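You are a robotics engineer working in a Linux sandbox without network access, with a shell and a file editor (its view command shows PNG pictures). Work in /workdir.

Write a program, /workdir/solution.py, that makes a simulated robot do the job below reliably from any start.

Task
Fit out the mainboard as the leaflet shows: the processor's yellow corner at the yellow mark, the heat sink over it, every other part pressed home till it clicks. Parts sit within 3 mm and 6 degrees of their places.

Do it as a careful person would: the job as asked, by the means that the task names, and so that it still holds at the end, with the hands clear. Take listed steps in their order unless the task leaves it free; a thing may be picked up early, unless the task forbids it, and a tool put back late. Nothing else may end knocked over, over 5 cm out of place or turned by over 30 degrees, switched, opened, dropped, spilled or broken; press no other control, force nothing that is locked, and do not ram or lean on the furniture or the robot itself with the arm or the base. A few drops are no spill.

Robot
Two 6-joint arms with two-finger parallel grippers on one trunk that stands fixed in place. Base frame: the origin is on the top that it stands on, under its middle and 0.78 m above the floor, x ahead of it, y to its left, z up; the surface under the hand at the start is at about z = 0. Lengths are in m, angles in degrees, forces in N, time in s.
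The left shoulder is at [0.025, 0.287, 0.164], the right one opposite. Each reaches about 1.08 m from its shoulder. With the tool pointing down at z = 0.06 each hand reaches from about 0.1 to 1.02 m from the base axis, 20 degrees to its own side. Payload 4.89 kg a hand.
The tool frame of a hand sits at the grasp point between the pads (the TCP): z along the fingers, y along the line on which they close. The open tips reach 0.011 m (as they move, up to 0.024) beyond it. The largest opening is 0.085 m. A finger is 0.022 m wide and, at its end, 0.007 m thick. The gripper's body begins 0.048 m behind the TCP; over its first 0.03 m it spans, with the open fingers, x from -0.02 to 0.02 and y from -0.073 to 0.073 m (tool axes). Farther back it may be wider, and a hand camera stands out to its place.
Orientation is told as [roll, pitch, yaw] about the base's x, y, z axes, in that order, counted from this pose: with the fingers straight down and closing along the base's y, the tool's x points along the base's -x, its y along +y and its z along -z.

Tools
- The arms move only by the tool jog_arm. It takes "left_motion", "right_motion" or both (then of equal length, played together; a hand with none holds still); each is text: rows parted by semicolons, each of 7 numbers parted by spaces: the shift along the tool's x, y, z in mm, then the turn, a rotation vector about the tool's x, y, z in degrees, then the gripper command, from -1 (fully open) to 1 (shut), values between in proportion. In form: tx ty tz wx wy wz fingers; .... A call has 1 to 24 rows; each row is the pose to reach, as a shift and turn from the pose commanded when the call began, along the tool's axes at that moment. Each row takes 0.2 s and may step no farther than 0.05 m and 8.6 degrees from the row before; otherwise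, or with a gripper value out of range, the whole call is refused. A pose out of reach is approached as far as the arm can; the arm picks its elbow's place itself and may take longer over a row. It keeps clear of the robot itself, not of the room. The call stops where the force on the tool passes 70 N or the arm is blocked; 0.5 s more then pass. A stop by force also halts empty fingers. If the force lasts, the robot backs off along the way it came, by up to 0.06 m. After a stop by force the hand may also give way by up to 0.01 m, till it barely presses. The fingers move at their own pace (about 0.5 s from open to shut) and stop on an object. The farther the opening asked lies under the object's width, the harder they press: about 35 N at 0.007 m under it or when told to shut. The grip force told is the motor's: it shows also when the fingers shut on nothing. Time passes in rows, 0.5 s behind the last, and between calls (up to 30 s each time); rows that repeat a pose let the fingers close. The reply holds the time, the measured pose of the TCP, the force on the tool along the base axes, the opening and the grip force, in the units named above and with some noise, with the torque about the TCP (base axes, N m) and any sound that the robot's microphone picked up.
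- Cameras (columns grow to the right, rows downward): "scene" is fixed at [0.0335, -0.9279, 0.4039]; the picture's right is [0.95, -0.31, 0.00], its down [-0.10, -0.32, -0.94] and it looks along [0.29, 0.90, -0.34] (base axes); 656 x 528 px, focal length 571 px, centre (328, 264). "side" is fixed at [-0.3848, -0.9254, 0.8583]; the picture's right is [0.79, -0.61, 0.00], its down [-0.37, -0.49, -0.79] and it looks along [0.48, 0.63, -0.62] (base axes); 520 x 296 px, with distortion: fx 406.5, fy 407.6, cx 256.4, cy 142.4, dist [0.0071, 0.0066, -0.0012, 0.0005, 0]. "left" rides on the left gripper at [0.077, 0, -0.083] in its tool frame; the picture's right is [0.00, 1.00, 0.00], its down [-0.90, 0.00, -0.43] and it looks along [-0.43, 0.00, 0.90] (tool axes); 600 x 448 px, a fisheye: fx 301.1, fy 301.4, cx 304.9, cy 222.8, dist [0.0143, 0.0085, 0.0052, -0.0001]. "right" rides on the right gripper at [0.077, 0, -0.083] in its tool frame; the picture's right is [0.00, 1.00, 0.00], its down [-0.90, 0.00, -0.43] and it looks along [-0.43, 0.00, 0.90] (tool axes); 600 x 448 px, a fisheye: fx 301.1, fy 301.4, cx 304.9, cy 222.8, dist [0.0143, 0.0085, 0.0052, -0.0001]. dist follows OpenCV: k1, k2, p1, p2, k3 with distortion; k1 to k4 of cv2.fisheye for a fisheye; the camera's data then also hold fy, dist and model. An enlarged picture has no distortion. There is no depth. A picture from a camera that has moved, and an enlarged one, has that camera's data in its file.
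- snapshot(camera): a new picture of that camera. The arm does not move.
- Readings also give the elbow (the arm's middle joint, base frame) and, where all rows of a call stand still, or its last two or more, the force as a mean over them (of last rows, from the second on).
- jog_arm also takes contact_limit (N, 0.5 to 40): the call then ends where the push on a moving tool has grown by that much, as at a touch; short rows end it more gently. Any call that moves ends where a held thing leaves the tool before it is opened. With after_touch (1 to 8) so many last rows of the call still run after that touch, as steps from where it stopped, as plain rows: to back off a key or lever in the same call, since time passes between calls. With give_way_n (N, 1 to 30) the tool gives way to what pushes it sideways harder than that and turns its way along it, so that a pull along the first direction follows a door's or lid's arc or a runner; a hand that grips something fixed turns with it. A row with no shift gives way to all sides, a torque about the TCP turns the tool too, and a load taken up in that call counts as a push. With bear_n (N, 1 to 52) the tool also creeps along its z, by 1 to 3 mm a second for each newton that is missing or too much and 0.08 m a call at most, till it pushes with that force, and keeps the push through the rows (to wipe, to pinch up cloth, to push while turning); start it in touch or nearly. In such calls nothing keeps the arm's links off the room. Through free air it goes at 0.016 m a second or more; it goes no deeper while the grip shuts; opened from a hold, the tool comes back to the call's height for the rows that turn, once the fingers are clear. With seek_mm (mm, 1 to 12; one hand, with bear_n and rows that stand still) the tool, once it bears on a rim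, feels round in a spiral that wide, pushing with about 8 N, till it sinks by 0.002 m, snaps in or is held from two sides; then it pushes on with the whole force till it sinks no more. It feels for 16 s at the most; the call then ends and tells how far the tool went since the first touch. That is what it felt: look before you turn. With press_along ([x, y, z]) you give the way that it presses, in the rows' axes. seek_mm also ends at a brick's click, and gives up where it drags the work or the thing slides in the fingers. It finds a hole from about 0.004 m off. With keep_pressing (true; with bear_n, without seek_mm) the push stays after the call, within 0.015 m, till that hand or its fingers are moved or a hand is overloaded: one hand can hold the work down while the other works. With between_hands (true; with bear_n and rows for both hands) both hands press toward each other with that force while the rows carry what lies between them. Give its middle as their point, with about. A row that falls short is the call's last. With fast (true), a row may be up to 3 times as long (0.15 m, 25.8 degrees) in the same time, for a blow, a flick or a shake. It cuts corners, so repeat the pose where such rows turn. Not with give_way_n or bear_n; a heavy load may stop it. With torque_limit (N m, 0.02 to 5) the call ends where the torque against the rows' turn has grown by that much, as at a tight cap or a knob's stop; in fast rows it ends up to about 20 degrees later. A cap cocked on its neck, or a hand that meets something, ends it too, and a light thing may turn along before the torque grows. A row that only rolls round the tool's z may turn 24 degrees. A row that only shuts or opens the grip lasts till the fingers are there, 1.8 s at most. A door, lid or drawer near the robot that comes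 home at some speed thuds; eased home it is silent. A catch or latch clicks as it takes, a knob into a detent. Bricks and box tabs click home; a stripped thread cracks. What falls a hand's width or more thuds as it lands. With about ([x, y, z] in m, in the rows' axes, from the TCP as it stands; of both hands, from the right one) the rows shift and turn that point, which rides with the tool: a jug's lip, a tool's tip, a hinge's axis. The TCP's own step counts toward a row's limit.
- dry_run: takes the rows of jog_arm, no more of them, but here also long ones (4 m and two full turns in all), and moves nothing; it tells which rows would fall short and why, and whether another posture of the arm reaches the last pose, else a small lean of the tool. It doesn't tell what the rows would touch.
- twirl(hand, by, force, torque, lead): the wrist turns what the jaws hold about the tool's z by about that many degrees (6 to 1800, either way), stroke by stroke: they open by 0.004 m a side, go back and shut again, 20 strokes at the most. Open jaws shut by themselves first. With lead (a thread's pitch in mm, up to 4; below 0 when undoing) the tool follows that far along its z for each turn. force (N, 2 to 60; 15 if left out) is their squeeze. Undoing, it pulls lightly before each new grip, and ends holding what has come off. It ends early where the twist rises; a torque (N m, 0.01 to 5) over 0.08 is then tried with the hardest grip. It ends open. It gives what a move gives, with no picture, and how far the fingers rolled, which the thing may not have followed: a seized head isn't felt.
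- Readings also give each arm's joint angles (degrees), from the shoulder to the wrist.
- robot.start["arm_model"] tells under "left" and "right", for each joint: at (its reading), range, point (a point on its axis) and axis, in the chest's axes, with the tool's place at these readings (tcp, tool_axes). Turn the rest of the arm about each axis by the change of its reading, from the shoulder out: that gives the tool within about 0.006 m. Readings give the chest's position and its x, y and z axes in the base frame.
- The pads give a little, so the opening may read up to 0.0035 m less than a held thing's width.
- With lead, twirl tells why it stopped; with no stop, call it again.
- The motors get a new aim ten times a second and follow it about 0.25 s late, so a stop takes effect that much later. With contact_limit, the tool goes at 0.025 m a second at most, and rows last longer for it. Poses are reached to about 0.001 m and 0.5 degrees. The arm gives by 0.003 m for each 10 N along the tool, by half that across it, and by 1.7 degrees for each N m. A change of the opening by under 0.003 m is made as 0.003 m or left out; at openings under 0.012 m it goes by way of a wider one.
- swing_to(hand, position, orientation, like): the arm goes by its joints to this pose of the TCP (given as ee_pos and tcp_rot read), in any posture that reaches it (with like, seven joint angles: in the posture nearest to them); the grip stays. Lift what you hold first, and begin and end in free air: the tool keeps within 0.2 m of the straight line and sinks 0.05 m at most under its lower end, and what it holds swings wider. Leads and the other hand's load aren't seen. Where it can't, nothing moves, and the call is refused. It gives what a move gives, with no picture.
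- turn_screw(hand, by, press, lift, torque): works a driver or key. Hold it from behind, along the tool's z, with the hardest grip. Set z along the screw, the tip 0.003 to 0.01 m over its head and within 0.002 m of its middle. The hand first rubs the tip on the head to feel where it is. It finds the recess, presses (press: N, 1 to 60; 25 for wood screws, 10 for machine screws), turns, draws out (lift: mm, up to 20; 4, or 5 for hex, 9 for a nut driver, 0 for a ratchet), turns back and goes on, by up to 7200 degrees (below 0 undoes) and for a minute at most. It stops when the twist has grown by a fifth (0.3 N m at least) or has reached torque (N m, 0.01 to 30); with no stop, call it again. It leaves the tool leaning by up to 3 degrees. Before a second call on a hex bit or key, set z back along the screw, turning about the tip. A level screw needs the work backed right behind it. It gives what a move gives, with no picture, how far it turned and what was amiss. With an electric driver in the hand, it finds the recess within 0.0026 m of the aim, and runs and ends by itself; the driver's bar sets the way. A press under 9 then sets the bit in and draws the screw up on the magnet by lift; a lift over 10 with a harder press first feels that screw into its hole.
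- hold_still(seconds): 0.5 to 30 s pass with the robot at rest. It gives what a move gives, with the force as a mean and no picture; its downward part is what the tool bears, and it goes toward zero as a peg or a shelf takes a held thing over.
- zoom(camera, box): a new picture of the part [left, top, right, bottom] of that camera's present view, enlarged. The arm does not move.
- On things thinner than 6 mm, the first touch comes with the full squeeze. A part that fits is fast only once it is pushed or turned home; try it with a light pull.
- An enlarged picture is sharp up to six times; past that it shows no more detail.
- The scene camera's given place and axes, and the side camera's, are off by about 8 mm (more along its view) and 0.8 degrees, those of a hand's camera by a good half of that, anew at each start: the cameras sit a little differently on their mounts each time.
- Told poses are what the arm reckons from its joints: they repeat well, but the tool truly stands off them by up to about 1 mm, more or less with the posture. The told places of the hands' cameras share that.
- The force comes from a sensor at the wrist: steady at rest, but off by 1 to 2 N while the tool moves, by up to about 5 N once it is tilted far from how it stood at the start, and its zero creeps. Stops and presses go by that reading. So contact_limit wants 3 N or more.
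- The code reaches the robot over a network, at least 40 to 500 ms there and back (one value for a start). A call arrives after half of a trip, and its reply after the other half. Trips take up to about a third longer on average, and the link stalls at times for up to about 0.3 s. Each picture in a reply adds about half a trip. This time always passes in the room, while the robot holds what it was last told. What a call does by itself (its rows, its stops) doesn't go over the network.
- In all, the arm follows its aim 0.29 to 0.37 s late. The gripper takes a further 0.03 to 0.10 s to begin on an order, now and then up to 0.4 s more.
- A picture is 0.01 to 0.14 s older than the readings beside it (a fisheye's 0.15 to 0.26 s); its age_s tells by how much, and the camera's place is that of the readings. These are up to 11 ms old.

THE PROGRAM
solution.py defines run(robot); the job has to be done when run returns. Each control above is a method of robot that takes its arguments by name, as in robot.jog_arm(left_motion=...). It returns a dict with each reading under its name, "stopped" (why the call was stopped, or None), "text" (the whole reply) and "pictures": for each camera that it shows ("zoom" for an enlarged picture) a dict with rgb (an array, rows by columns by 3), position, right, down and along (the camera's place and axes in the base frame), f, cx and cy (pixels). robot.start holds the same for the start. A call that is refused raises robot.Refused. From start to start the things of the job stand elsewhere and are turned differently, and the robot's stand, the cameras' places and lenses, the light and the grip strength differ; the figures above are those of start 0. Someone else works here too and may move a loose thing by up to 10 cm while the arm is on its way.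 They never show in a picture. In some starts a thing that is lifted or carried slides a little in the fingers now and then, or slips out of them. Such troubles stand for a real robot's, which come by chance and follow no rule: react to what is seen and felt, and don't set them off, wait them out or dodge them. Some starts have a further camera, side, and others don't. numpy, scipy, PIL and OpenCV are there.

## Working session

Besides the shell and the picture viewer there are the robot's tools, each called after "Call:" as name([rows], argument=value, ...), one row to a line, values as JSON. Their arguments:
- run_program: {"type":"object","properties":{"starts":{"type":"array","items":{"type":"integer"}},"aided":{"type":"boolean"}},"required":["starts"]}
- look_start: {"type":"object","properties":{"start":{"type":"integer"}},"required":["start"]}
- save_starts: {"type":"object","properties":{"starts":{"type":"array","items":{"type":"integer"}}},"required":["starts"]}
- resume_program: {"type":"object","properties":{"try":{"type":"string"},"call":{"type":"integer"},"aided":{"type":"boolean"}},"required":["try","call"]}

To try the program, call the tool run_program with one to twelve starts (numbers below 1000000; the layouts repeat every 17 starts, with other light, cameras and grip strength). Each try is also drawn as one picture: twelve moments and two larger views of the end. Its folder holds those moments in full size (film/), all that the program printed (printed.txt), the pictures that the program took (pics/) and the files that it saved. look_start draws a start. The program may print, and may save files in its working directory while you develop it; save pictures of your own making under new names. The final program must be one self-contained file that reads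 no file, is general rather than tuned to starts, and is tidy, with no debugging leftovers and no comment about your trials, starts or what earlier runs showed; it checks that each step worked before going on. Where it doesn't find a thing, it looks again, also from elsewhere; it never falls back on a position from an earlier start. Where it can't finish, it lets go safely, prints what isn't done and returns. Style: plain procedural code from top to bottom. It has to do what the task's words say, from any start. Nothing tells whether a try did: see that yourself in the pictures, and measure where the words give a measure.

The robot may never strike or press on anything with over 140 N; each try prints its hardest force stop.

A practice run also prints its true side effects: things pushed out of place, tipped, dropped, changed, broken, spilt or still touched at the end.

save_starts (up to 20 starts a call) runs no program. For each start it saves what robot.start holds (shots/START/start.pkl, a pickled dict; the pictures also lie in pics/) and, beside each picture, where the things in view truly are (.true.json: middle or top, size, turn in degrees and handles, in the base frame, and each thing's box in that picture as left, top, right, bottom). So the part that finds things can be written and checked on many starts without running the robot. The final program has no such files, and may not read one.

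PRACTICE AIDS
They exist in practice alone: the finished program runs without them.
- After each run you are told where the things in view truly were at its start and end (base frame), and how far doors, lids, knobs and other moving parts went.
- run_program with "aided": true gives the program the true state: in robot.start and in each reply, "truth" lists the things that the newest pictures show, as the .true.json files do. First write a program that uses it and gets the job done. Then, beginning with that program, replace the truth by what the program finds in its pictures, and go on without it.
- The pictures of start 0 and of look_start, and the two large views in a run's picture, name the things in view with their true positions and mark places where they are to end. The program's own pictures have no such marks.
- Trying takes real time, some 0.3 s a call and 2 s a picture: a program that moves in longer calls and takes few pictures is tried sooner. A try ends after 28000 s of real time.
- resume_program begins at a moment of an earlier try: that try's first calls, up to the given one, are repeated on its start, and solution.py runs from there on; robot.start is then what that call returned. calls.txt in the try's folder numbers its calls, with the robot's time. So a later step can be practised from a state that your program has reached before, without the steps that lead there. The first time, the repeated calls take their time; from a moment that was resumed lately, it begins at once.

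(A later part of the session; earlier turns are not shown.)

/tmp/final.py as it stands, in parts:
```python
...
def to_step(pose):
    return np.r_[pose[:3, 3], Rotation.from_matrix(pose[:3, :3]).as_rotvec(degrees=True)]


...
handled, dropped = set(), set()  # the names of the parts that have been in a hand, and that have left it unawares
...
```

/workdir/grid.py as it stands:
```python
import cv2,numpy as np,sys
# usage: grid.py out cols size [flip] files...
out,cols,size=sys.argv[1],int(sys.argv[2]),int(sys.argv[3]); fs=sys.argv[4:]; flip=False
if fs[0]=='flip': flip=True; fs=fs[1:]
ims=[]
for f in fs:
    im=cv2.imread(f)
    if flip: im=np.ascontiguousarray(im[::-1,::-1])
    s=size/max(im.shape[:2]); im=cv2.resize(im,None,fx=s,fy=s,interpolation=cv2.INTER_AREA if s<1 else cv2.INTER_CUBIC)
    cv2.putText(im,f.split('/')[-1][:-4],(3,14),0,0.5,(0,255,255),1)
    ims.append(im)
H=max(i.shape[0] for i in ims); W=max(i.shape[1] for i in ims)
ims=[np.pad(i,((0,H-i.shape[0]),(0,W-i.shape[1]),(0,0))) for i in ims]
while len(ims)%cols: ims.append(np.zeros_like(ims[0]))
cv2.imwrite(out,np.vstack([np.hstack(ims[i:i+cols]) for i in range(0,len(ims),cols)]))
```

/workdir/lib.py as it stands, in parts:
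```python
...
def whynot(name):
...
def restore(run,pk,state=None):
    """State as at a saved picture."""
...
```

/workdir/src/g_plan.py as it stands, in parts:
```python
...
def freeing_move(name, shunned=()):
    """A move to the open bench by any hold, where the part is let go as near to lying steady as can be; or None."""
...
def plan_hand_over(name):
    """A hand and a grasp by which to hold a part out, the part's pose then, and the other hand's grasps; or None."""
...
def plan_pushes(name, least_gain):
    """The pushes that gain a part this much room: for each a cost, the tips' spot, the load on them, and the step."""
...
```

Call:
run_program(starts=[0,1,2,7,8,9], aided=true)

```text
start 0: the program ran to its end; ended at 377 s after 252 calls; force stops 0; side effects: none; picture: runs/041_start0/film.png
truly, at the start (base frame, m): processor middle [0.288, -0.214, 0.017], turned -89.0 degrees; round heat sink middle [0.526, -0.253, 0.018], turned -93.0 degrees; chipset heat sink middle [0.309, -0.4, 0.013], turned -123.0 degrees; regulator heat sink middle [0.339, -0.17, 0.012], turned 10.0 degrees; regulator heat sink middle [0.335, -0.263, 0.015], turned 88.0 degrees; coin cell middle [0.289, -0.272, 0.017], turned -89.0 degrees; beeper middle [0.634, -0.313, 0.007], turned 167.0 degrees; red memory stick middle [0.233, 0.27, 0.026], turned -76.0 degrees; red memory stick middle [0.24, 0.244, 0.026], turned -76.0 degrees; red memory stick middle [0.246, 0.218, 0.026], turned -76.0 degrees; red memory stick middle [0.253, 0.192, 0.026], turned -76.0 degrees; push pin middle [0.372, -0.452, 0.007], turned -112.0 degrees; push pin middle [0.21, -0.436, 0.007], turned -57.0 degrees; push pin middle [0.509, -0.155, 0.007], turned -125.0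 degrees; push pin middle [0.449, -0.172, 0.007], turned 117.0 degrees; processor fan middle [0.491, -0.385, 0.008], turned 95.0 degrees
truly, at the end (base frame, m): processor middle [0.288, -0.214, 0.017], turned -89.0 degrees; round heat sink middle [0.526, -0.253, 0.018], turned -93.0 degrees; chipset heat sink middle [0.309, -0.4, 0.013], turned -123.0 degrees; regulator heat sink middle [0.339, -0.17, 0.012], turned 10.0 degrees; regulator heat sink middle [0.335, -0.263, 0.015], turned 88.0 degrees; coin cell middle [0.289, -0.272, 0.017], turned -89.0 degrees; beeper middle [0.634, -0.313, 0.007], turned 167.0 degrees; red memory stick middle [0.39, -0.066, 0.032], turned -90.0 degrees; red memory stick middle [0.39, -0.088, 0.032], turned -90.0 degrees; red memory stick middle [0.39, 0.066, 0.032], turned -90.0 degrees; red memory stick middle [0.346, -0.026, 0.029], turned 37.0 degrees; push pin middle [0.372, -0.452, 0.007], turned -112.0 degrees; push pin middle [0.21, -0.436, 0.007], turned -57.0 degrees; push pin middle [0.509, -0.155, 0.007], turned -125.0 degrees; push pin middle [0.449, -0.172, 0.007], turned 117.0 degrees; processor fan middle [0.491, -0.385, 0.008], turned 95.0 degrees
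memory stick True; memory stick True; memory stick True;

start 1: the program ran to its end; ended at 926 s after 557 calls; force stops 0; side effects: none; picture: runs/041_start1/film.png
truly, at the start (base frame, m): processor middle [0.28, -0.222, 0.017], turned -90.0 degrees; round heat sink middle [0.48, -0.25, 0.018], turned -84.0 degrees; chipset heat sink middle [0.149, -0.237, 0.009], turned 21.0 degrees; regulator heat sink middle [0.378, -0.187, 0.014], turned -28.0 degrees; regulator heat sink middle [0.361, -0.356, 0.015], turned -135.0 degrees; coin cell middle [0.28, -0.28, 0.017], turned -90.0 degrees; beeper middle [0.214, -0.201, 0.007], turned 176.0 degrees; red memory stick middle [0.333, 0.284, 0.026], turned -94.0 degrees; red memory stick middle [0.331, 0.257, 0.026], turned -94.0 degrees; red memory stick middle [0.329, 0.23, 0.026], turned -94.0 degrees; red memory stick middle [0.327, 0.203, 0.026], turned -94.0 degrees; push pin middle [0.53, -0.039, 0.007], turned 118.0 degrees; push pin middle [0.531, 0.076, 0.007], turned -17.0 degrees; push pin middle [0.197, -0.07, 0.007], turned -100.0 degrees; push pin middle [0.374, -0.466, 0.007], turned 137.0 degrees; processor fan middle [0.554, -0.406, 0.008], turned 171.0 degrees
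truly, at the end (base frame, m): processor middle [0.56, -0.155, 0.002], turned -90.0 degrees; round heat sink middle [0.48, -0.25, 0.018], turned -84.0 degrees; chipset heat sink middle [0.149, -0.237, 0.009], turned 21.0 degrees; regulator heat sink middle [0.378, -0.187, 0.014], turned -28.0 degrees; regulator heat sink middle [0.361, -0.356, 0.015], turned -135.0 degrees; coin cell middle [0.266, -0.026, 0.019], turned 121.0 degrees; red memory stick middle [0.39, -0.065, 0.032], turned -90.0 degrees; red memory stick middle [0.39, -0.088, 0.032], turned -90.0 degrees; red memory stick middle [0.39, 0.066, 0.032], turned -90.0 degrees; red memory stick middle [0.327, 0.203, 0.026], turned -94.0 degrees; push pin middle [0.53, -0.039, 0.007], turned 118.0 degrees; push pin middle [0.531, 0.076, 0.007], turned -17.0 degrees; push pin middle [0.197, -0.07, 0.007], turned -100.0 degrees; push pin middle [0.374, -0.466, 0.007], turned 137.0 degrees; processor fan middle [0.554, -0.406, 0.008], turned 171.0 degrees; video adapter middle [0.385, 0.416, 0.006], turned -77.0 degrees
coin cell True; memory stick True; memory stick True; memory stick True;

start 2: the program ran to its end; ended at 536 s after 364 calls; force stops 0; side effects: none; picture: runs/041_start2/film.png
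truly, at the start (base frame, m): processor middle [0.28, -0.222, 0.017], turned -90.0 degrees; round heat sink middle [0.485, -0.245, 0.018], turned -90.0 degrees; chipset heat sink middle [0.28, -0.35, 0.017], turned -90.0 degrees; regulator heat sink middle [0.341, -0.176, 0.012], turned -65.0 degrees; regulator heat sink middle [0.423, -0.326, 0.011], turned -163.0 degrees; coin cell middle [0.28, -0.28, 0.017], turned -90.0 degrees; beeper middle [0.528, -0.127, 0.007], turned 13.0 degrees; red memory stick middle [0.198, 0.268, 0.026], turned -78.0 degrees; red memory stick middle [0.204, 0.242, 0.026], turned -78.0 degrees; red memory stick middle [0.209, 0.215, 0.026], turned -78.0 degrees; red memory stick middle [0.215, 0.189, 0.026], turned -78.0 degrees; push pin middle [0.335, -0.428, 0.007], turned 121.0 degrees; push pin middle [0.43, -0.277, 0.007], turned 177.0 degrees; push pin middle [0.577, -0.356, 0.007], turned 169.0 degrees; push pin middle [0.241, -0.137, 0.017], turned 0.0 degrees; processor fan middle [0.642, -0.23, 0.008], turned 23.0 degrees
truly, at the end (base frame, m): processor middle [0.394, 0.0, 0.019], turned -90.0 degrees; round heat sink middle [0.485, -0.245, 0.018], turned -90.0 degrees; chipset heat sink middle [0.28, -0.35, 0.017], turned -90.0 degrees; regulator heat sink middle [0.341, -0.176, 0.012], turned -65.0 degrees; regulator heat sink middle [0.423, -0.326, 0.011], turned -163.0 degrees; coin cell middle [0.28, -0.28, 0.017], turned -90.0 degrees; beeper middle [0.528, -0.127, 0.007], turned 13.0 degrees; red memory stick middle [0.366, 0.102, 0.029], turned -95.0 degrees; red memory stick middle [0.39, -0.065, 0.032], turned -90.0 degrees; red memory stick middle [0.39, 0.066, 0.032], turned -90.0 degrees; red memory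 stick middle [0.39, -0.088, 0.032], turned -90.0 degrees; push pin middle [0.335, -0.428, 0.007], turned 121.0 degrees; push pin middle [0.43, -0.277, 0.007], turned 177.0 degrees; push pin middle [0.577, -0.356, 0.007], turned 169.0 degrees; push pin middle [0.241, -0.137, 0.017], turned 0.0 degrees; processor fan middle [0.642, -0.23, 0.008], turned 23.0 degrees
processor True; memory stick True; memory stick True; memory stick True;

start 7: the program ran to its end; ended at 717 s after 416 calls; force stops 0; side effects: none; picture: runs/041_start7/film.png
truly, at the start (base frame, m): processor middle [0.261, -0.225, 0.017], turned -92.0 degrees; round heat sink middle [0.479, -0.264, 0.018], turned -97.0 degrees; chipset heat sink middle [0.284, -0.338, 0.017], turned -149.0 degrees; regulator heat sink middle [0.311, -0.255, 0.02], turned -92.0 degrees; regulator heat sink middle [0.392, -0.327, 0.012], turned -82.0 degrees; coin cell middle [0.259, -0.283, 0.017], turned -92.0 degrees; beeper middle [0.475, -0.4, 0.007], turned -85.0 degrees; red memory stick middle [0.328, 0.293, 0.026], turned -98.0 degrees; red memory stick middle [0.324, 0.266, 0.026], turned -98.0 degrees; red memory stick middle [0.32, 0.239, 0.026], turned -98.0 degrees; red memory stick middle [0.316, 0.213, 0.026], turned -98.0 degrees; push pin middle [0.261, -0.402, 0.009], turned -93.0 degrees; push pin middle [0.439, -0.176, 0.007], turned 2.0 degrees; push pin middle [0.217, -0.436, 0.007], turned -62.0 degrees; push pin middle [0.162, -0.077, 0.007], turned -57.0 degrees; processor fan middle [0.603, -0.313, 0.008], turned 117.0 degrees
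truly, at the end (base frame, m): processor middle [0.261, -0.225, 0.017], turned -92.0 degrees; round heat sink middle [0.479, -0.264, 0.018], turned -97.0 degrees; chipset heat sink middle [0.284, -0.338, 0.017], turned -149.0 degrees; regulator heat sink middle [0.311, -0.255, 0.02], turned -92.0 degrees; regulator heat sink middle [0.392, -0.327, 0.012], turned -82.0 degrees; coin cell middle [0.259, -0.283, 0.017], turned -92.0 degrees; beeper middle [0.304, -0.046, 0.022], turned 28.0 degrees; red memory stick middle [0.39, -0.088, 0.032], turned -90.0 degrees; red memory stick middle [0.39, -0.066, 0.032], turned -90.0 degrees; red memory stick middle [0.39, 0.066, 0.032], turned -90.0 degrees; red memory stick middle [0.316, 0.212, 0.026], turned -98.0 degrees; push pin middle [0.261, -0.402, 0.009], turned -95.0 degrees; push pin middle [0.439, -0.176, 0.007], turned 2.0 degrees; push pin middle [0.217, -0.436, 0.007], turned -62.0 degrees; push pin middle [0.162, -0.077, 0.007], turned -57.0 degrees; processor fan middle [0.603, -0.313, 0.008], turned 117.0 degrees
beeper True; memory stick True; memory stick True; memory stick True;

start 8: the program ran to its end; ended at 1103 s after 615 calls; force stops 0; side effects: none; picture: runs/041_start8/film.png
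truly, at the start (base frame, m): processor middle [0.23, -0.222, 0.017], turned -90.0 degrees; round heat sink middle [0.431, -0.238, 0.018], turned -92.0 degrees; chipset heat sink middle [0.211, -0.394, 0.016], turned -73.0 degrees; regulator heat sink middle [0.298, -0.207, 0.015], turned -151.0 degrees; regulator heat sink middle [0.323, -0.344, 0.015], turned -7.0 degrees; coin cell middle [0.23, -0.28, 0.017], turned -90.0 degrees; beeper middle [0.234, -0.153, 0.007], turned 114.0 degrees; red memory stick middle [0.224, 0.287, 0.026], turned -115.0 degrees; red memory stick middle [0.213, 0.262, 0.026], turned -115.0 degrees; red memory stick middle [0.201, 0.238, 0.026], turned -115.0 degrees; red memory stick middle [0.19, 0.213, 0.026], turned -115.0 degrees; push pin middle [0.039, -0.207, 0.007], turned -52.0 degrees; push pin middle [0.325, -0.459, 0.007], turned 166.0 degrees; push pin middle [0.407, -0.457, 0.007], turned -143.0 degrees; push pin middle [0.481, -0.367, 0.007], turned 100.0 degrees; processor fan middle [0.548, -0.356, 0.008], turned -172.0 degrees
truly, at the end (base frame, m): processor middle [0.23, -0.222, 0.017], turned -90.0 degrees; round heat sink middle [0.431, -0.238, 0.018], turned -92.0 degrees; chipset heat sink middle [0.211, -0.394, 0.016], turned -73.0 degrees; regulator heat sink middle [0.41, 0.026, 0.026], turned -90.0 degrees; regulator heat sink middle [0.41, -0.026, 0.026], turned 90.0 degrees; coin cell middle [0.23, -0.28, 0.017], turned -90.0 degrees; beeper middle [0.234, -0.153, 0.007], turned 114.0 degrees; red memory stick middle [0.34, -0.065, 0.032], turned -90.0 degrees; red memory stick middle [0.213, 0.262, 0.026], turned -115.0 degrees; red memory stick middle [0.34, -0.088, 0.032], turned -90.0 degrees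; red memory stick middle [0.19, 0.213, 0.026], turned -115.0 degrees; push pin middle [0.039, -0.207, 0.007], turned -52.0 degrees; push pin middle [0.325, -0.459, 0.007], turned 166.0 degrees; push pin middle [0.407, -0.457, 0.007], turned -143.0 degrees; push pin middle [0.481, -0.367, 0.007], turned 100.0 degrees; processor fan middle [0.548, -0.356, 0.008], turned -172.0 degrees
regulator heat sink True; regulator heat sink True; memory stick True; memory stick True;

start 9: the program ran to its end; ended at 647 s after 414 calls; force stops 0; side effects: none; picture: runs/041_start9/film.png
truly, at the start (base frame, m): processor middle [0.28, -0.243, 0.017], turned -87.0 degrees; round heat sink middle [0.485, -0.233, 0.018], turned -1.0 degrees; chipset heat sink middle [0.297, -0.359, 0.017], turned 173.0 degrees; regulator heat sink middle [0.376, -0.148, 0.013], turned 177.0 degrees; regulator heat sink middle [0.38, -0.255, 0.02], turned 0.0 degrees; coin cell middle [0.284, -0.301, 0.017], turned -87.0 degrees; beeper middle [0.471, -0.347, 0.007], turned 146.0 degrees; red memory stick middle [0.231, 0.252, 0.026], turned -83.0 degrees; red memory stick middle [0.234, 0.226, 0.026], turned -83.0 degrees; red memory stick middle [0.237, 0.199, 0.026], turned -83.0 degrees; red memory stick middle [0.241, 0.172, 0.026], turned -83.0 degrees; push pin middle [0.577, -0.406, 0.007], turned 132.0 degrees; push pin middle [0.189, -0.116, 0.007], turned -61.0 degrees; push pin middle [0.254, -0.203, 0.01], turned 94.0 degrees; push pin middle [0.123, -0.259, 0.007], turned 146.0 degrees; processor fan middle [0.699, -0.243, 0.008], turned 107.0 degrees
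truly, at the end (base frame, m): processor middle [0.28, -0.243, 0.017], turned -87.0 degrees; round heat sink middle [0.485, -0.233, 0.018], turned -1.0 degrees; chipset heat sink middle [0.28, -0.08, 0.023], turned -90.0 degrees; regulator heat sink middle [0.376, -0.148, 0.013], turned 177.0 degrees; regulator heat sink middle [0.38, -0.255, 0.02], turned 0.0 degrees; coin cell middle [0.266, -0.026, 0.019], turned 82.0 degrees; beeper middle [0.471, -0.347, 0.007], turned 146.0 degrees; red memory stick middle [0.39, -0.088, 0.032], turned -90.0 degrees; red memory stick middle [0.234, 0.226, 0.026], turned -83.0 degrees; red memory stick middle [0.237, 0.199, 0.026], turned -83.0 degrees; red memory stick middle [0.39, -0.066, 0.032], turned -90.0 degrees; push pin middle [0.577, -0.406, 0.007], turned 132.0 degrees; push pin middle [0.189, -0.116, 0.007], turned -61.0 degrees; push pin middle [0.254, -0.203, 0.01], turned 93.0 degrees; push pin middle [0.123, -0.259, 0.007], turned 146.0 degrees; processor fan middle [0.699, -0.243, 0.008], turned 107.0 degrees
chipset heat sink True; coin cell True; memory stick True; memory stick True;
```

```bash
cd /workdir && cat cl.sh; for s in 0 2; do echo "#### $s"; grep -E "INDUCED|PLAN|note|!!|lost|close" runs/041_start$s/log.txt | cut -c1-170 | tail -42; done
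```

```text
#!/bin/bash
# compact log
sed -E 's/the commanded pose is now the measured one//; s/ +/ /g; s/\[ /[/g; s/ \]/]/g' "$@" | cut -c1-${W:-170}
#### 0
[99] note DONE memory stick
[112] 015_close_stick2 2 [1.51, 1.51, 1.51] at [253.1 191.8  26.1] up [-0. -0.  1.] x [0.97 0.24 0.  ] TRUE- [-0.1  0.2 -0.1] tilt 0
[112] == PLAN memory stick 2 left (1, 0, 0) cost 0.89 to board [ -5. -88.  14.   0.   0.   0.] cpu 21
[123] note load 1.6
[128] INDUCED memory stick 11 16 [358. -24. 140.]
[130] lost [357.5 -23.7 139.5] F [-0.4  0.   0.1] w 0.0  
[130] note put failed the held thing left the tool
[130] note TROUBLE memory stick 2 the held thing left the tool
[130] note searching memory stick 2 0
[148] 023_close_stick2 4 [1.24, 1.24, 1.24] at [346.6 -26.6  27.2] up [-0.16 -0.97 -0.17] x [ 0.97 -0.19  0.17] TRUE- [-0.6  0.6  1.8] tilt 100
[162] 024_close_stick2 2 [1.29, 1.28, 1.28] at [346.3 -26.1  28.6] up [-0.17 -0.97 -0.19] x [ 0.97 -0.2   0.14] TRUE- [-0.3  0.1  0.4] tilt 100
[162] note no move memory stick 2
[185] 025_close_stick4 2 [1.43, 1.43, 1.43] at [246.7 217.7  26. ] up [-0. -0.  1.] x [0.97 0.24 0.  ] TRUE- [-0.7  0.3  0. ] tilt 0
[191] 026_close_stick3 2 [1.58, 1.58, 1.58] at [240.  244.7  26. ] up [-0. -0.  1.] x [0.97 0.24 0.  ] TRUE- [-0.  -0.7  0. ] tilt 0
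[197] 027_close_stick3 2 [1.57, 1.57, 1.57] at [240.2 244.3  26. ] up [-0. -0.  1.] x [0.97 0.24 0.  ] TRUE- [-0.2 -0.3  0. ] tilt 0
[197] == PLAN memory stick 3 left (1, 15, 0) cost 0.91 to board [ -5. -88.  14.   0.   0.   0.] cpu 46
[208] note load 0.9
[214] INDUCED memory stick 16 18 [396. -89. 125.]
[216] lost [395.8 -89.1 126.2] F [-0.7 -0.2 -0.2] w 0.0  
[216] note put failed the held thing left the tool
[216] note TROUBLE memory stick 3 the held thing left the tool
[216] note searching memory stick 3 0
[233] 034_close_stick3 4 [1.08, 1.06, 1.06] at [390.6 -88.6  36.3] up [ 0.02 -0.01  1.  ] x [ 1.   -0.   -0.02] TRUE- [-0.6  0.6  1.7] tilt 0
[255] 035_close_stick3 2 [1.21, 1.16, 1.11] at [391.  -88.5  37.2] up [0. 0. 1.] x [ 1.  0. -0.] TRUE- [-1.   0.5  0.8] tilt 0
[255] == PLAN memory stick 3 right (1, 0, 0) cost 0.89 to board [ -5. -88.  14.   0.   0.   0.] cpu 68
[271] note slid [ 0.   0.  -0.1  0.   0.1  0.2] 0.72 232
[281] note mending right [ 2.4  -1.51 11.86  0.3   0.6   0.  ]
[287] note offset [ 0.88  0.37 -1.34  0.33 -0.11 -0.07]
[287] note DONE memory stick
[292] 041_close_stick2 2 [1.26, 1.26, 1.26] at [346.5 -26.3  27.2] up [-0.16 -0.97 -0.2 ] x [ 0.97 -0.19  0.15] TRUE- [-0.5  0.3  1.8] tilt 100
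[292] note no move memory stick 2
[314] 042_close_stick4 2 [1.62, 1.62, 1.62] at [246.5 218.1  26. ] up [-0. -0.  1.] x [0.97 0.24 0.  ] TRUE- [-0.5 -0.1  0. ] tilt 0
[322] 043_close_stick2 2 [1.23, 1.23, 1.23] at [346.8 -25.4  27.1] up [-0.16 -0.97 -0.17] x [ 0.97 -0.18  0.15] TRUE- [-0.8 -0.6  1.9] tilt 100
[322] note no move memory stick 2
[336] 044_close_stick4 2 [1.42, 1.42, 1.42] at [246.8 218.5  26. ] up [-0. -0.  1.] x [0.97 0.23 0.  ] TRUE- [-0.8 -0.5  0. ] tilt 0
[343] 045_close_stick4 2 [1.59, 1.59, 1.59] at [246.9 217.9  26. ] up [-0. -0.  1.] x [0.97 0.24 0.  ] TRUE- [-0.9  0.1  0. ] tilt 0
[343] == PLAN memory stick 4 left (1, 0, 0) cost 0.89 to board [-5. 66. 14.  0.  0.  0.] cpu 92
[356] note load 1.1
[360] note slid [ 0.1  0.  -0.1  0.   0.1  0. ] 0.64 264
[370] note mending left [ 1.14  0.88 11.48 -0.1   0.5  -0.1 ]
[376] note offset [ 0.5  -0.04 -1.39 -1.25 -0.14  0.03]
[376] note DONE memory stick
#### 2
[293] note mending right [ 1.5  -0.98 11.4   0.5   0.5   0.1 ]
[300] note offset [ 0.56  0.05 -0.15  0.4   0.42 -0.04]
[300] note DONE memory stick
[313] 039_close_stick2 2 [1.44, 1.43, 1.43] at [198.6 268.1  26. ] up [-0.  0.  1.] x [ 0.98  0.22 -0.  ] TRUE- [-0.6 -0.1 -0. ] tilt 0
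[313] == PLAN memory stick 2 left (1, 15, 0) cost 1.12 to board [ -5. -88.  14.   0.   0.   0.] cpu 62
[319] note TROUBLE memory stick 2 no way there
[325] 040_close_stick3 2 [1.54, 1.54, 1.54] at [216.1 189.   26.1] up [-0.  0.  1.] x [0.98 0.21 0.  ] TRUE- [-1.1 -0.  -0.1] tilt 0
[325] == PLAN memory stick 3 left (1, 0, 0) cost 0.89 to board [ -5. -88.  14.   0.   0.   0.] cpu 64
[335] note load 0.9
[338] INDUCED memory stick 2 16 [216. 189. 124.]
[341] lost [215.8 189.1 124.1] F [-0.3  0.1 -0.4] w 0.0  
[341] note put failed the held thing left the tool
[341] note TROUBLE memory stick 3 the held thing left the tool
[341] note searching memory stick 3 0
[352] note searching memory stick 3 1
[374] 047_close_stick3 3 [1.06, 1.06, 1.06] at [215.8 189.4  26.1] up [0. 0. 1.] x [ 0.98  0.22 -0.  ] TRUE- [-0.8 -0.4 -0.1] tilt 0
[386] 048_close_stick3 2 [1.1, 1.1, 1.1] at [215.8 189.1  26. ] up [-0. -0.  1.] x [0.98 0.21 0.  ] TRUE- [-0.8 -0.1 -0. ] tilt 0
[386] == PLAN memory stick 3 left (1, 0, 1) cost 0.89 to board [ -5. -88.  14.   0.   0.   0.] cpu 86
[403] note load 0.5
[409] note slid [-0.  -0.   0.  -0.   0.  -0.2] 0.76 254
[420] note mending left [-1.74 -1.64 13.09  0.4  -0.5  -0.  ]
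[427] note offset [0.84 0.02 0.24 0.01 0.03 0.13]
[427] note DONE memory stick
[435] 054_close_stick2 2 [1.35, 1.35, 1.35] at [196.9 267.7  26.1] up [-0. -0.  1.] x [0.98 0.22 0.  ] TRUE- [ 1.1  0.3 -0.1] tilt 0
[435] == PLAN memory stick 2 left (1, 15, 0) cost 1.57 to board [-5. 66. 14.  0.  0.  0.] cpu 89
[447] note load 0.8
[452] INDUCED memory stick 10 13 [382. 101. 100.]
[454] lost [382.4 101.  100.3] F [0.9 1.2 0. ] w 0.0  
[454] note put failed the held thing left the tool
[454] note TROUBLE memory stick 2 the held thing left the tool
[454] note searching memory stick 2 0
[466] 061_close_stick2 4 [1.34, 1.34, 1.34] at [366.7 101.5  28.2] up [0.06 0.96 0.27] x [ 1.   -0.07  0.02] TRUE- [-0.7  0.5  0.8] tilt 76
[483] 062_close_stick2 2 [1.42, 1.42, 1.42] at [366.5 101.6  30. ] up [0.06 0.96 0.28] x [ 1.   -0.06  0.  ] TRUE- [-0.5  0.4 -1. ] tilt 76
[483] note no move memory stick 2
[497] 063_close_stick4 2 [1.51, 1.51, 1.51] at [210.2 215.7  26.1] up [-0.  0.  1.] x [0.98 0.21 0.  ] TRUE- [-1.2  0.3 -0.1] tilt 0
[503] 064_close_stick4 2 [1.48, 1.48, 1.48] at [210.2 215.8  26.1] up [-0.  0.  1.] x [0.98 0.21 0.  ] TRUE- [-1.2  0.2 -0.1] tilt 0
[503] == PLAN memory stick 4 left (1, 15, 0) cost 0.91 to board [-5. 66. 14.  0.  0.  0.] cpu 110
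[514] note load 0.8
[519] note slid [ 0.1  0.  -0.   0.   0.  -0.1] 0.72 321
[530] note mending left [-0.68  1.42 10.78  0.   -0.1   0.  ]
[536] note offset [ 1.16 -0.31 -0.32 -1.03 -0.12  0.01]
[536] note DONE memory stick
```

```bash
cd /workdir && cat > /tmp/r1.py <<'E'
exec(open('/workdir/lib.py').read())
import time
for run,pk,n in (('041_start0','024_close','memory stick 2'),('041_start2','062_close','memory stick 2')):
    restore(run,pk,1); dropped.add(n)
    whynot(n)
    t=time.time(); m=freeing_move(n); print(n, m and (m[0][0],m[0][1]['way'],m[0][1]['width'],to_step(m[2][m[0][3]]).round(0)), time.time()-t)
    print(plan_hand_over(n) is not None, len(plan_pushes(n,4)), len(plan_pushes(n,0.5)))
E
python3 /tmp/r1.py; python3 grid.py v/t.png 2 600 runs/041_start0/024_close*.jpg runs/041_start2/062_close*.jpg
```

```text
memory stick 2 [346. -26.  29.] up [ 0.14  0.97 -0.19] z [-0.17 -0.97 -0.19] lowest 13.6 {'board': -0.9, 'memory stick 1': 7.1}
    right [(-1.3, 20, (2, 0, 1), 0), (-1.3, 20, (2, 0, 0), 0), (-1.9, 20, (2, 0, 1), 0)] ways ok []
    left [(-1.3, 20, (2, 0, 1), 0), (-1.3, 20, (2, 0, 0), 0), (-1.9, 20, (2, 0, 1), 0)] ways ok []
memory stick 2 None 3.118464469909668
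False 0 0
memory stick 2 [366. 102.  30.] up [ 0.   -0.96  0.28] z [0.06 0.96 0.28] lowest 24.3 {'board': -8.9}
    right [(-2.0, 20, (2, 180, 1), 0), (-2.0, 20, (2, 180, 0), 0), (-2.6, 20, (2, 180, 1), 0)] ways ok []
    left [(-2.0, 20, (2, 180, 1), 0), (-2.0, 20, (2, 180, 0), 0), (-2.6, 20, (2, 180, 1), 0)] ways ok []
memory stick 2 None 2.637270927429199
False 0 12
```

View /workdir/v/t.png

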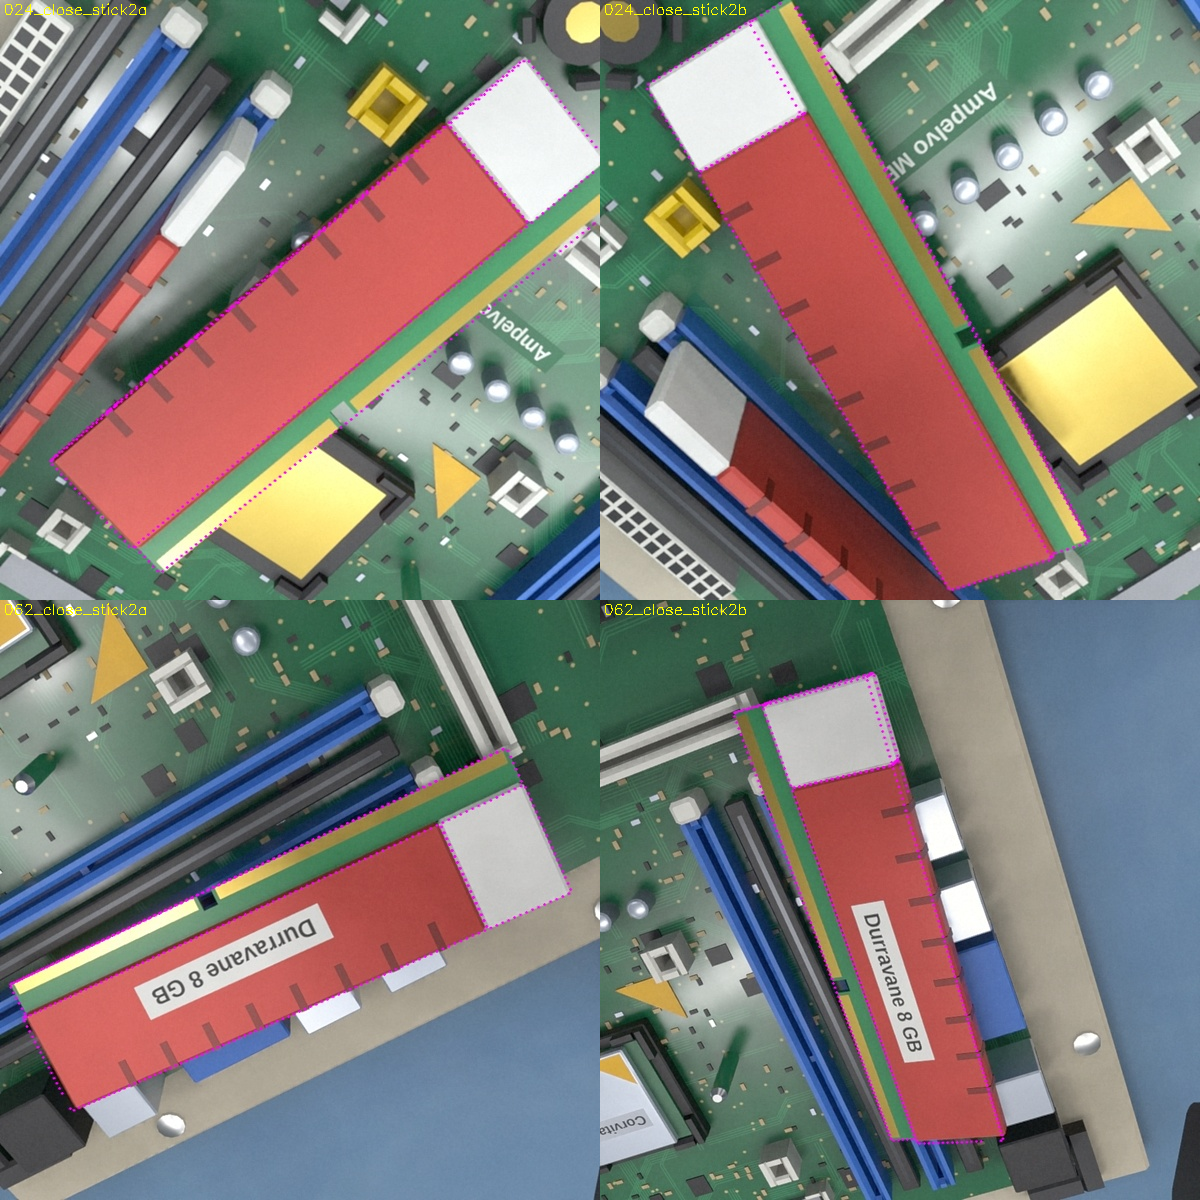

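```bash
cd /workdir && cat src/d_things.py; sed -n '/def whynot/,/^def restore/p' lib.py
```

```text
# ---------------------------------------------------------------- what the things look like
# A part's frame has its origin in the middle of what it rests on when it is fitted, and z up.
# The board's frame has its origin on the bench under the processor's socket, x toward the regulators' seats.

QUARTERS = [turn(EZ, 90 * n) for n in range(4)]
HALVES = QUARTERS[::2]
CORNERS = [(x, y) for x in (-1, 1) for y in (-1, 1)]


def moved(pose, pieces):
    return [apply(pose, piece) for piece in pieces]


def finned(length, width, height, count):
    return [block(0, 0, length, width, 0, 2.4)] + [block(0, y, length, 1.5, 2.4, height)
                                                   for y in np.linspace(0.75 - width / 2, width / 2 - 0.75, count)]


def plate(x, y, length, width):
    return np.vstack([block(x, y, length, width, 0, 7), block(x, y, length - 2, width - 2, 7, 8)])


def well(x, y, length, width, foot, top, wall, chamfer=1.5):
    """Four walls round a hole, with a chamfer at its mouth."""
    a, b = length / 2, width / 2
    cut = [(0, foot), (0, top), (wall - chamfer, top), (wall, top - chamfer), (wall, foot)]
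    return ([np.array([[x + u, y + s * (b - v), z] for u in (-a, a) for v, z in cut]) for s in (-1, 1)]
            + [np.array([[x + s * (a - v), y + u, z] for u in (wall - b, b - wall) for v, z in cut]) for s in (-1, 1)])


def corner_guides(x, y, length, width, foot, top, leg, wall):
    return [box(x + u * length / 2, x + u * (length / 2 - p), y + v * width / 2, y + v * (width / 2 - q), foot, top)
            for u, v in CORNERS for p, q in ((leg, wall), (wall, leg))]


def bounds(pieces):
    return [solid(*np.c_[piece.min(axis=0), piece.max(axis=0)].ravel()) for piece in pieces]


def kind(pieces, solids=None, **more):
    shape = make_shape(pieces, max(0.8, np.ptp(np.vstack(pieces), axis=0).max() / 90))
    low, high = shape["corners"].min(axis=0), shape["corners"].max(axis=0)
    return dict(shape=shape, solids=np.array(bounds(pieces) if solids is None else solids), middle=(low + high) / 2,
                size=high - low, radius=np.linalg.norm(high - low) / 2, **more)


def card_kind(tab, rear, front, top, cooler):
    """Its gold tab, its plate, its bracket, its cooler and its connector. It lies on bracket and cooler, at a slope."""
    return kind([box(-0.8, 0.8, -tab / 2, tab / 2, 0, 9), box(-0.8, 0.8, rear, front, 9, top),
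                 box(-15, 2.6, front, front + 2, 5.8, top + 12), box(-11, -0.8, -cooler / 2, cooler / 2, 17, top - 4.2),
                 box(-12.6, -0.8, front - 16, front, 19.7, 36)],
                tab=tab, top=top, front=front, bare=(rear + 10, cooler / 2 + 13),
                slope=np.degrees(4 / (front + cooler / 2)))


MEMORY_ROWS = (-66, -88, 66, 88)
CAPACITORS = [(-57, y) for y in range(-42, 43, 12)] + [(-140, -50), (-140, 10), (-120, 20), (-120, 30)]
CELL_CLIPS = [piece for n in range(4) for piece in
              moved(shift(-129, -26) @ turn(EZ, 45 + 90 * n), [box(10.4, 13.2, -2.5, 2.5, 12, 20)])]
SEAT_GUIDES = (corner_guides(0, 0, 44.2, 44.2, 17, 20, 10, 2.5) + corner_guides(-115, -80, 39, 39, 12, 18, 7, 2)
               + corner_guides(65, -26, 19.1, 47.1, 12, 18, 7, 2) + corner_guides(65, 26, 19.1, 47.1, 12, 18, 7, 2))
BOARD_FITTINGS = ([block(0, 0, 44.2, 44.2, 12, 16.8), block(-115, -80, 31, 30, 12, 14)]
                  + [block(65, y, 11, 38, 12, 14) for y in (-26, 26)]
                  + [block(-78, y, 6, 7, 12, 24) for y in MEMORY_ROWS]
                  + [cone(2.5, 2.5, 12, 32, 0, y, 12) for y in (-40, 40)] + [cone(8.5, 8.5, 12, 17, -129, -26)])
BOARD_WELLS = ([(40 * u, 40 * v, 10, 10, 12, 21.4, 2.65) for u, v in CORNERS] + [(-91, -46, 11.6, 11.6, 12, 19, 3.05)]
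               + [(-5, y, 139.6, 7.7, 12, 21, 2.8) for y in MEMORY_ROWS]
               + [(-95, 47, 8.2, 91, 12, 22, 3), (-135, 72, 8.2, 41, 12, 22, 3)])
HOLDER_WELLS = [(19, -4, 8.2, 91, 8, 16.5, 3), (-19, 10, 8.2, 41, 8, 16.5, 3)]
RACK_WELLS = [(0, y, 139.6, 7.7, 8, 16, 2.8) for y in (-40.5, -13.5, 13.5, 40.5)]
TRAY_WELLS = ([(100, y, 11.4, 11.4, 8, 17.2, 3.35) for y in (4, -32, -68, -104)]
              + [(100, -143.8, 12.1, 12.1, 8, 14.6, 3.27)])


def fixture_kind(pieces, wells, more_solids=()):
    return kind(pieces + [piece for row in wells for piece in well(*row)],
                bounds(pieces) + [post(*row[:4], row[5]) for row in wells] + list(more_solids))


KINDS = {
    "processor": kind([block(0, 0, 37.5, 37.5, 0, 1.2), block(0, 0, 36.4, 29, 1.2, 4.4),
                       prism([(-17.5, 13.5), (-6, 13.5), (-17.5, 2)], 4.4, 4.5)],
                      [post(0, 0, 37.5, 37.5, 1.2), post(0, 0, 36.4, 29, 4.4)]),
    "regulator heat sink": kind(finned(14, 42, 24, 11), [post(0, 0, 14, 42, 24)]),
    "chipset heat sink": kind(finned(34, 34, 18, 9), [post(0, 0, 34, 34, 18)]),
    "beeper": kind([cone(7, 7, 0, 11.2), cone(7, 6.2, 11.2, 12), cone(4.55, 4.55, 12, 12.05), cone(2.4, 2.4, -4.5, 0),
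                    cone(1.6, 2.4, -5.5, -4.5)], [post(0, 0, 14, 14, 12), post(0, 0, 4.8, 4.8, 0, -5.5)]),
    "coin cell": kind([cone(9.1, 10, 0, 0.9), cone(10, 10, 0.9, 3.2)], [post(0, 0, 20, 20, 3.2)]),
    "memory stick": kind([block(0, 0, 133, 1.3, 0, 9), box(-66.5, -46.3, -2.6, 2.6, 9, 35.6),
                          box(-46.3, 66.5, -2.6, 2.6, 9, 35.6)]
                         + [block(12 * n - 35.7, 0, 2.1, 4, 35.6, 35.7) for n in range(8)],
                         [post(0, 0, 133, 1.3, 9), post(0, 0, 133, 5.2, 35.6, 9)]),
    "round heat sink": kind([prism([(u * p, v * q) for u, v in CORNERS
                                    for p, q in ((48, 43), (46.5, 46.5), (43, 48))], 0, 3),
                             block(0, 0, 55.8, 55.8, 27, 30), cone(12, 12, 30, 30.1)]
                            + corner_guides(0, 0, 55.8, 55.8, 30, 35, 12, 2.4)
                            + [cone(2.9, 2.9, 3, 3.05, x, y, 12) for x in (-40, 0, 40) for y in (-40, 40)],
                            [post(0, 0, 96, 96, 3), post(0, 0, 55.8, 55.8, 30)]
                            + bounds(corner_guides(0, 0, 55.8, 55.8, 30, 35, 12, 2.4))),
    "push pin": kind([cone(7, 7, 10, 23.2), cone(7, 6.2, 23.2, 24), cone(5.5, 7, 8, 10), cone(5.5, 5.5, 0, 8),
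                      cone(2, 2, -7, 0), cone(1.1, 2, -8.5, -7)],
                     [post(0, 0, 14, 14, 24), post(0, 0, 4, 4, 0, -8.5)]),
    "fan": kind([block(0, 0, 50, 50, 0, 15), cone(23, 23, 15, 15.05), cone(9, 9, 15, 15.1)], [post(0, 0, 50, 50, 15)]),
    "blue card": card_kind(84, -68.3, 78.3, 58, 67.4),
    "yellow card": card_kind(34, -35.8, 53, 54, 24.2),
    "board": fixture_kind([box(-162, 92, -138, 154, 0, 8)] + BOARD_FITTINGS + SEAT_GUIDES + CELL_CLIPS
                          + [block(0, 0, 34, 34, 16.8, 17), cone(4, 4, 17, 17.1, -129, -26, 12),
                             prism([(-34, 34), (-18, 34), (-34, 18)], 12, 12.8)], BOARD_WELLS,
                          [solid(-150, 80, -114, 130, 0, 12), solid(-64, 73, 108, 132, 0, 38),
                           solid(-66, -12, -115, -104, 0, 27), *[post(x, y, 7, 7, 22) for x, y in CAPACITORS],
                           *[post(-5, y, 140, 7, 21) for y in (-99, -77, 77, 99)],
                           *[post(x, y, 26, 26, 17) for x in (-144, 74) for y in (-109, 125)]]),
    "tray": fixture_kind([plate(45.5, -68, 155, 200)], TRAY_WELLS,
                         [post(0, 0, 28, 28, 14.8), post(0, -58, 14, 14, 14.8)]),
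    "rack": fixture_kind([plate(0, 0, 156, 112)], RACK_WELLS),
    "holder": fixture_kind([plate(0, 0, 80, 176)], HOLDER_WELLS),
    "leaflet": kind([box(0, 192, -208, 208, 0, 1.5), apply(turn(EY, 26), box(0, 1.5, -208, 208, 0, 315))],
                    [*carried(turn(EY, 25), solid(0, 16, -208, 208, 0, 325)), solid(0, 192, -208, 208, 0, 2),
                     solid(100, 192, -170, 170, 0, 200)]),
}
ROOM = np.array([solid(-150, 1200, -1500, 1200, -50, 0), solid(-45, 45, -45, 45, 0, 130, 10),
                 solid(-90, -90, 0, 0, 0, 450, 45), solid(800, 1500, -1500, 1200, 0, 700)])
NEXT_STATION = np.array([solid(150, 800, -1500, -585, 0, 130),
                         solid(520, 800, -1500, -640, 0, 300)])  # y counts from the board
LEAFLET_ZONE = carried(shift(530) @ turn(EY, 24), solid(0, 250, -350, 350, 0, 335))  # kept clear of till it is found

things = {}  # by name: kind and pose
fitted = {}  # by a part's name: its step of the job


def solids_of(name):
    return carried(things[name]["pose"], KINDS[things[name]["kind"]]["solids"])


def middle_of(name):
    return apply(things[name]["pose"], KINDS[things[name]["kind"]]["middle"])


def arm_solids(hand, q, working_end):
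    tool, links = arm_at(hand, q)
    return np.vstack([links, carried(tool, HAND_BODY), carried(tool, working_end)])


def in_hand(name):
    return name in riders or any(load and load[0] == name for load in held.values())


def on_bench(but=()):
    """The solids of the arms' feet and of all things that aren't in a hand."""
    return np.vstack([FOOT] + [solids_of(name) for name in things if name not in but and not in_hand(name)])


def standing_about(but=()):
    """All solids that an arm has to keep clear of, apart from the arms."""
    next_station = carried(shift(y=things["board"]["pose"][1, 3] if "board" in things else 0), NEXT_STATION)
    return np.vstack([ROOM, next_station, grown(FOOT, OWN_ROOM), on_bench(but)]
                     + [LEAFLET_ZONE] * ("leaflet" not in things))
def whynot(name):
    T=things[name]['pose']; k=things[name]['kind']; turns=np.array(HANDLING[k]['turns'])
    if HANDLING[k]['turns'] is SPINS: turns=turn(EZ,heading(T[2,:3]))@turns
    print(name,middle_of(name).round(0),'up',T[2,:3],'z',T[:3,2],'lowest %.1f'%apply(T,KINDS[k]['shape']['corners'])[:,2].min(),{n:round(float(g),1) for n in things if n!=name and (g:=gap(solids_of(name),solids_of(n),25))<25})
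    for h in HANDS:
        ar=all_round(h,[name]); best=[]; known={}
        for g in HANDLING[k]['grasps']:
            if not fits(k,g): continue
            for n,t in enumerate(turns):
                if lean_costs((T@t)[None],g,62,0)[0]<9 and abs((T@t@g['pose'])[2,1])<.5:
                    tool=T@t@g['pose']; key=(n,g['way'])
                    if key not in known: known[key]=min(arm_room(h,p,ar) for p in (tool,tool@shift(z=-45)))
                    best.append((min(known[key]/3,gap(carried(tool,finger_solids(g['width'],g['width']+4)),ar,4)-.5),round(known[key]),g['way'],n))
        best.sort(key=lambda b:-b[0]); print('   ',h,[(round(float(b[0]),1),*b[1:]) for b in best[:3]],'ways ok',sorted({b[2][1] for b in best if b[0]>0}))
def restore(run,pk,state=None):
```

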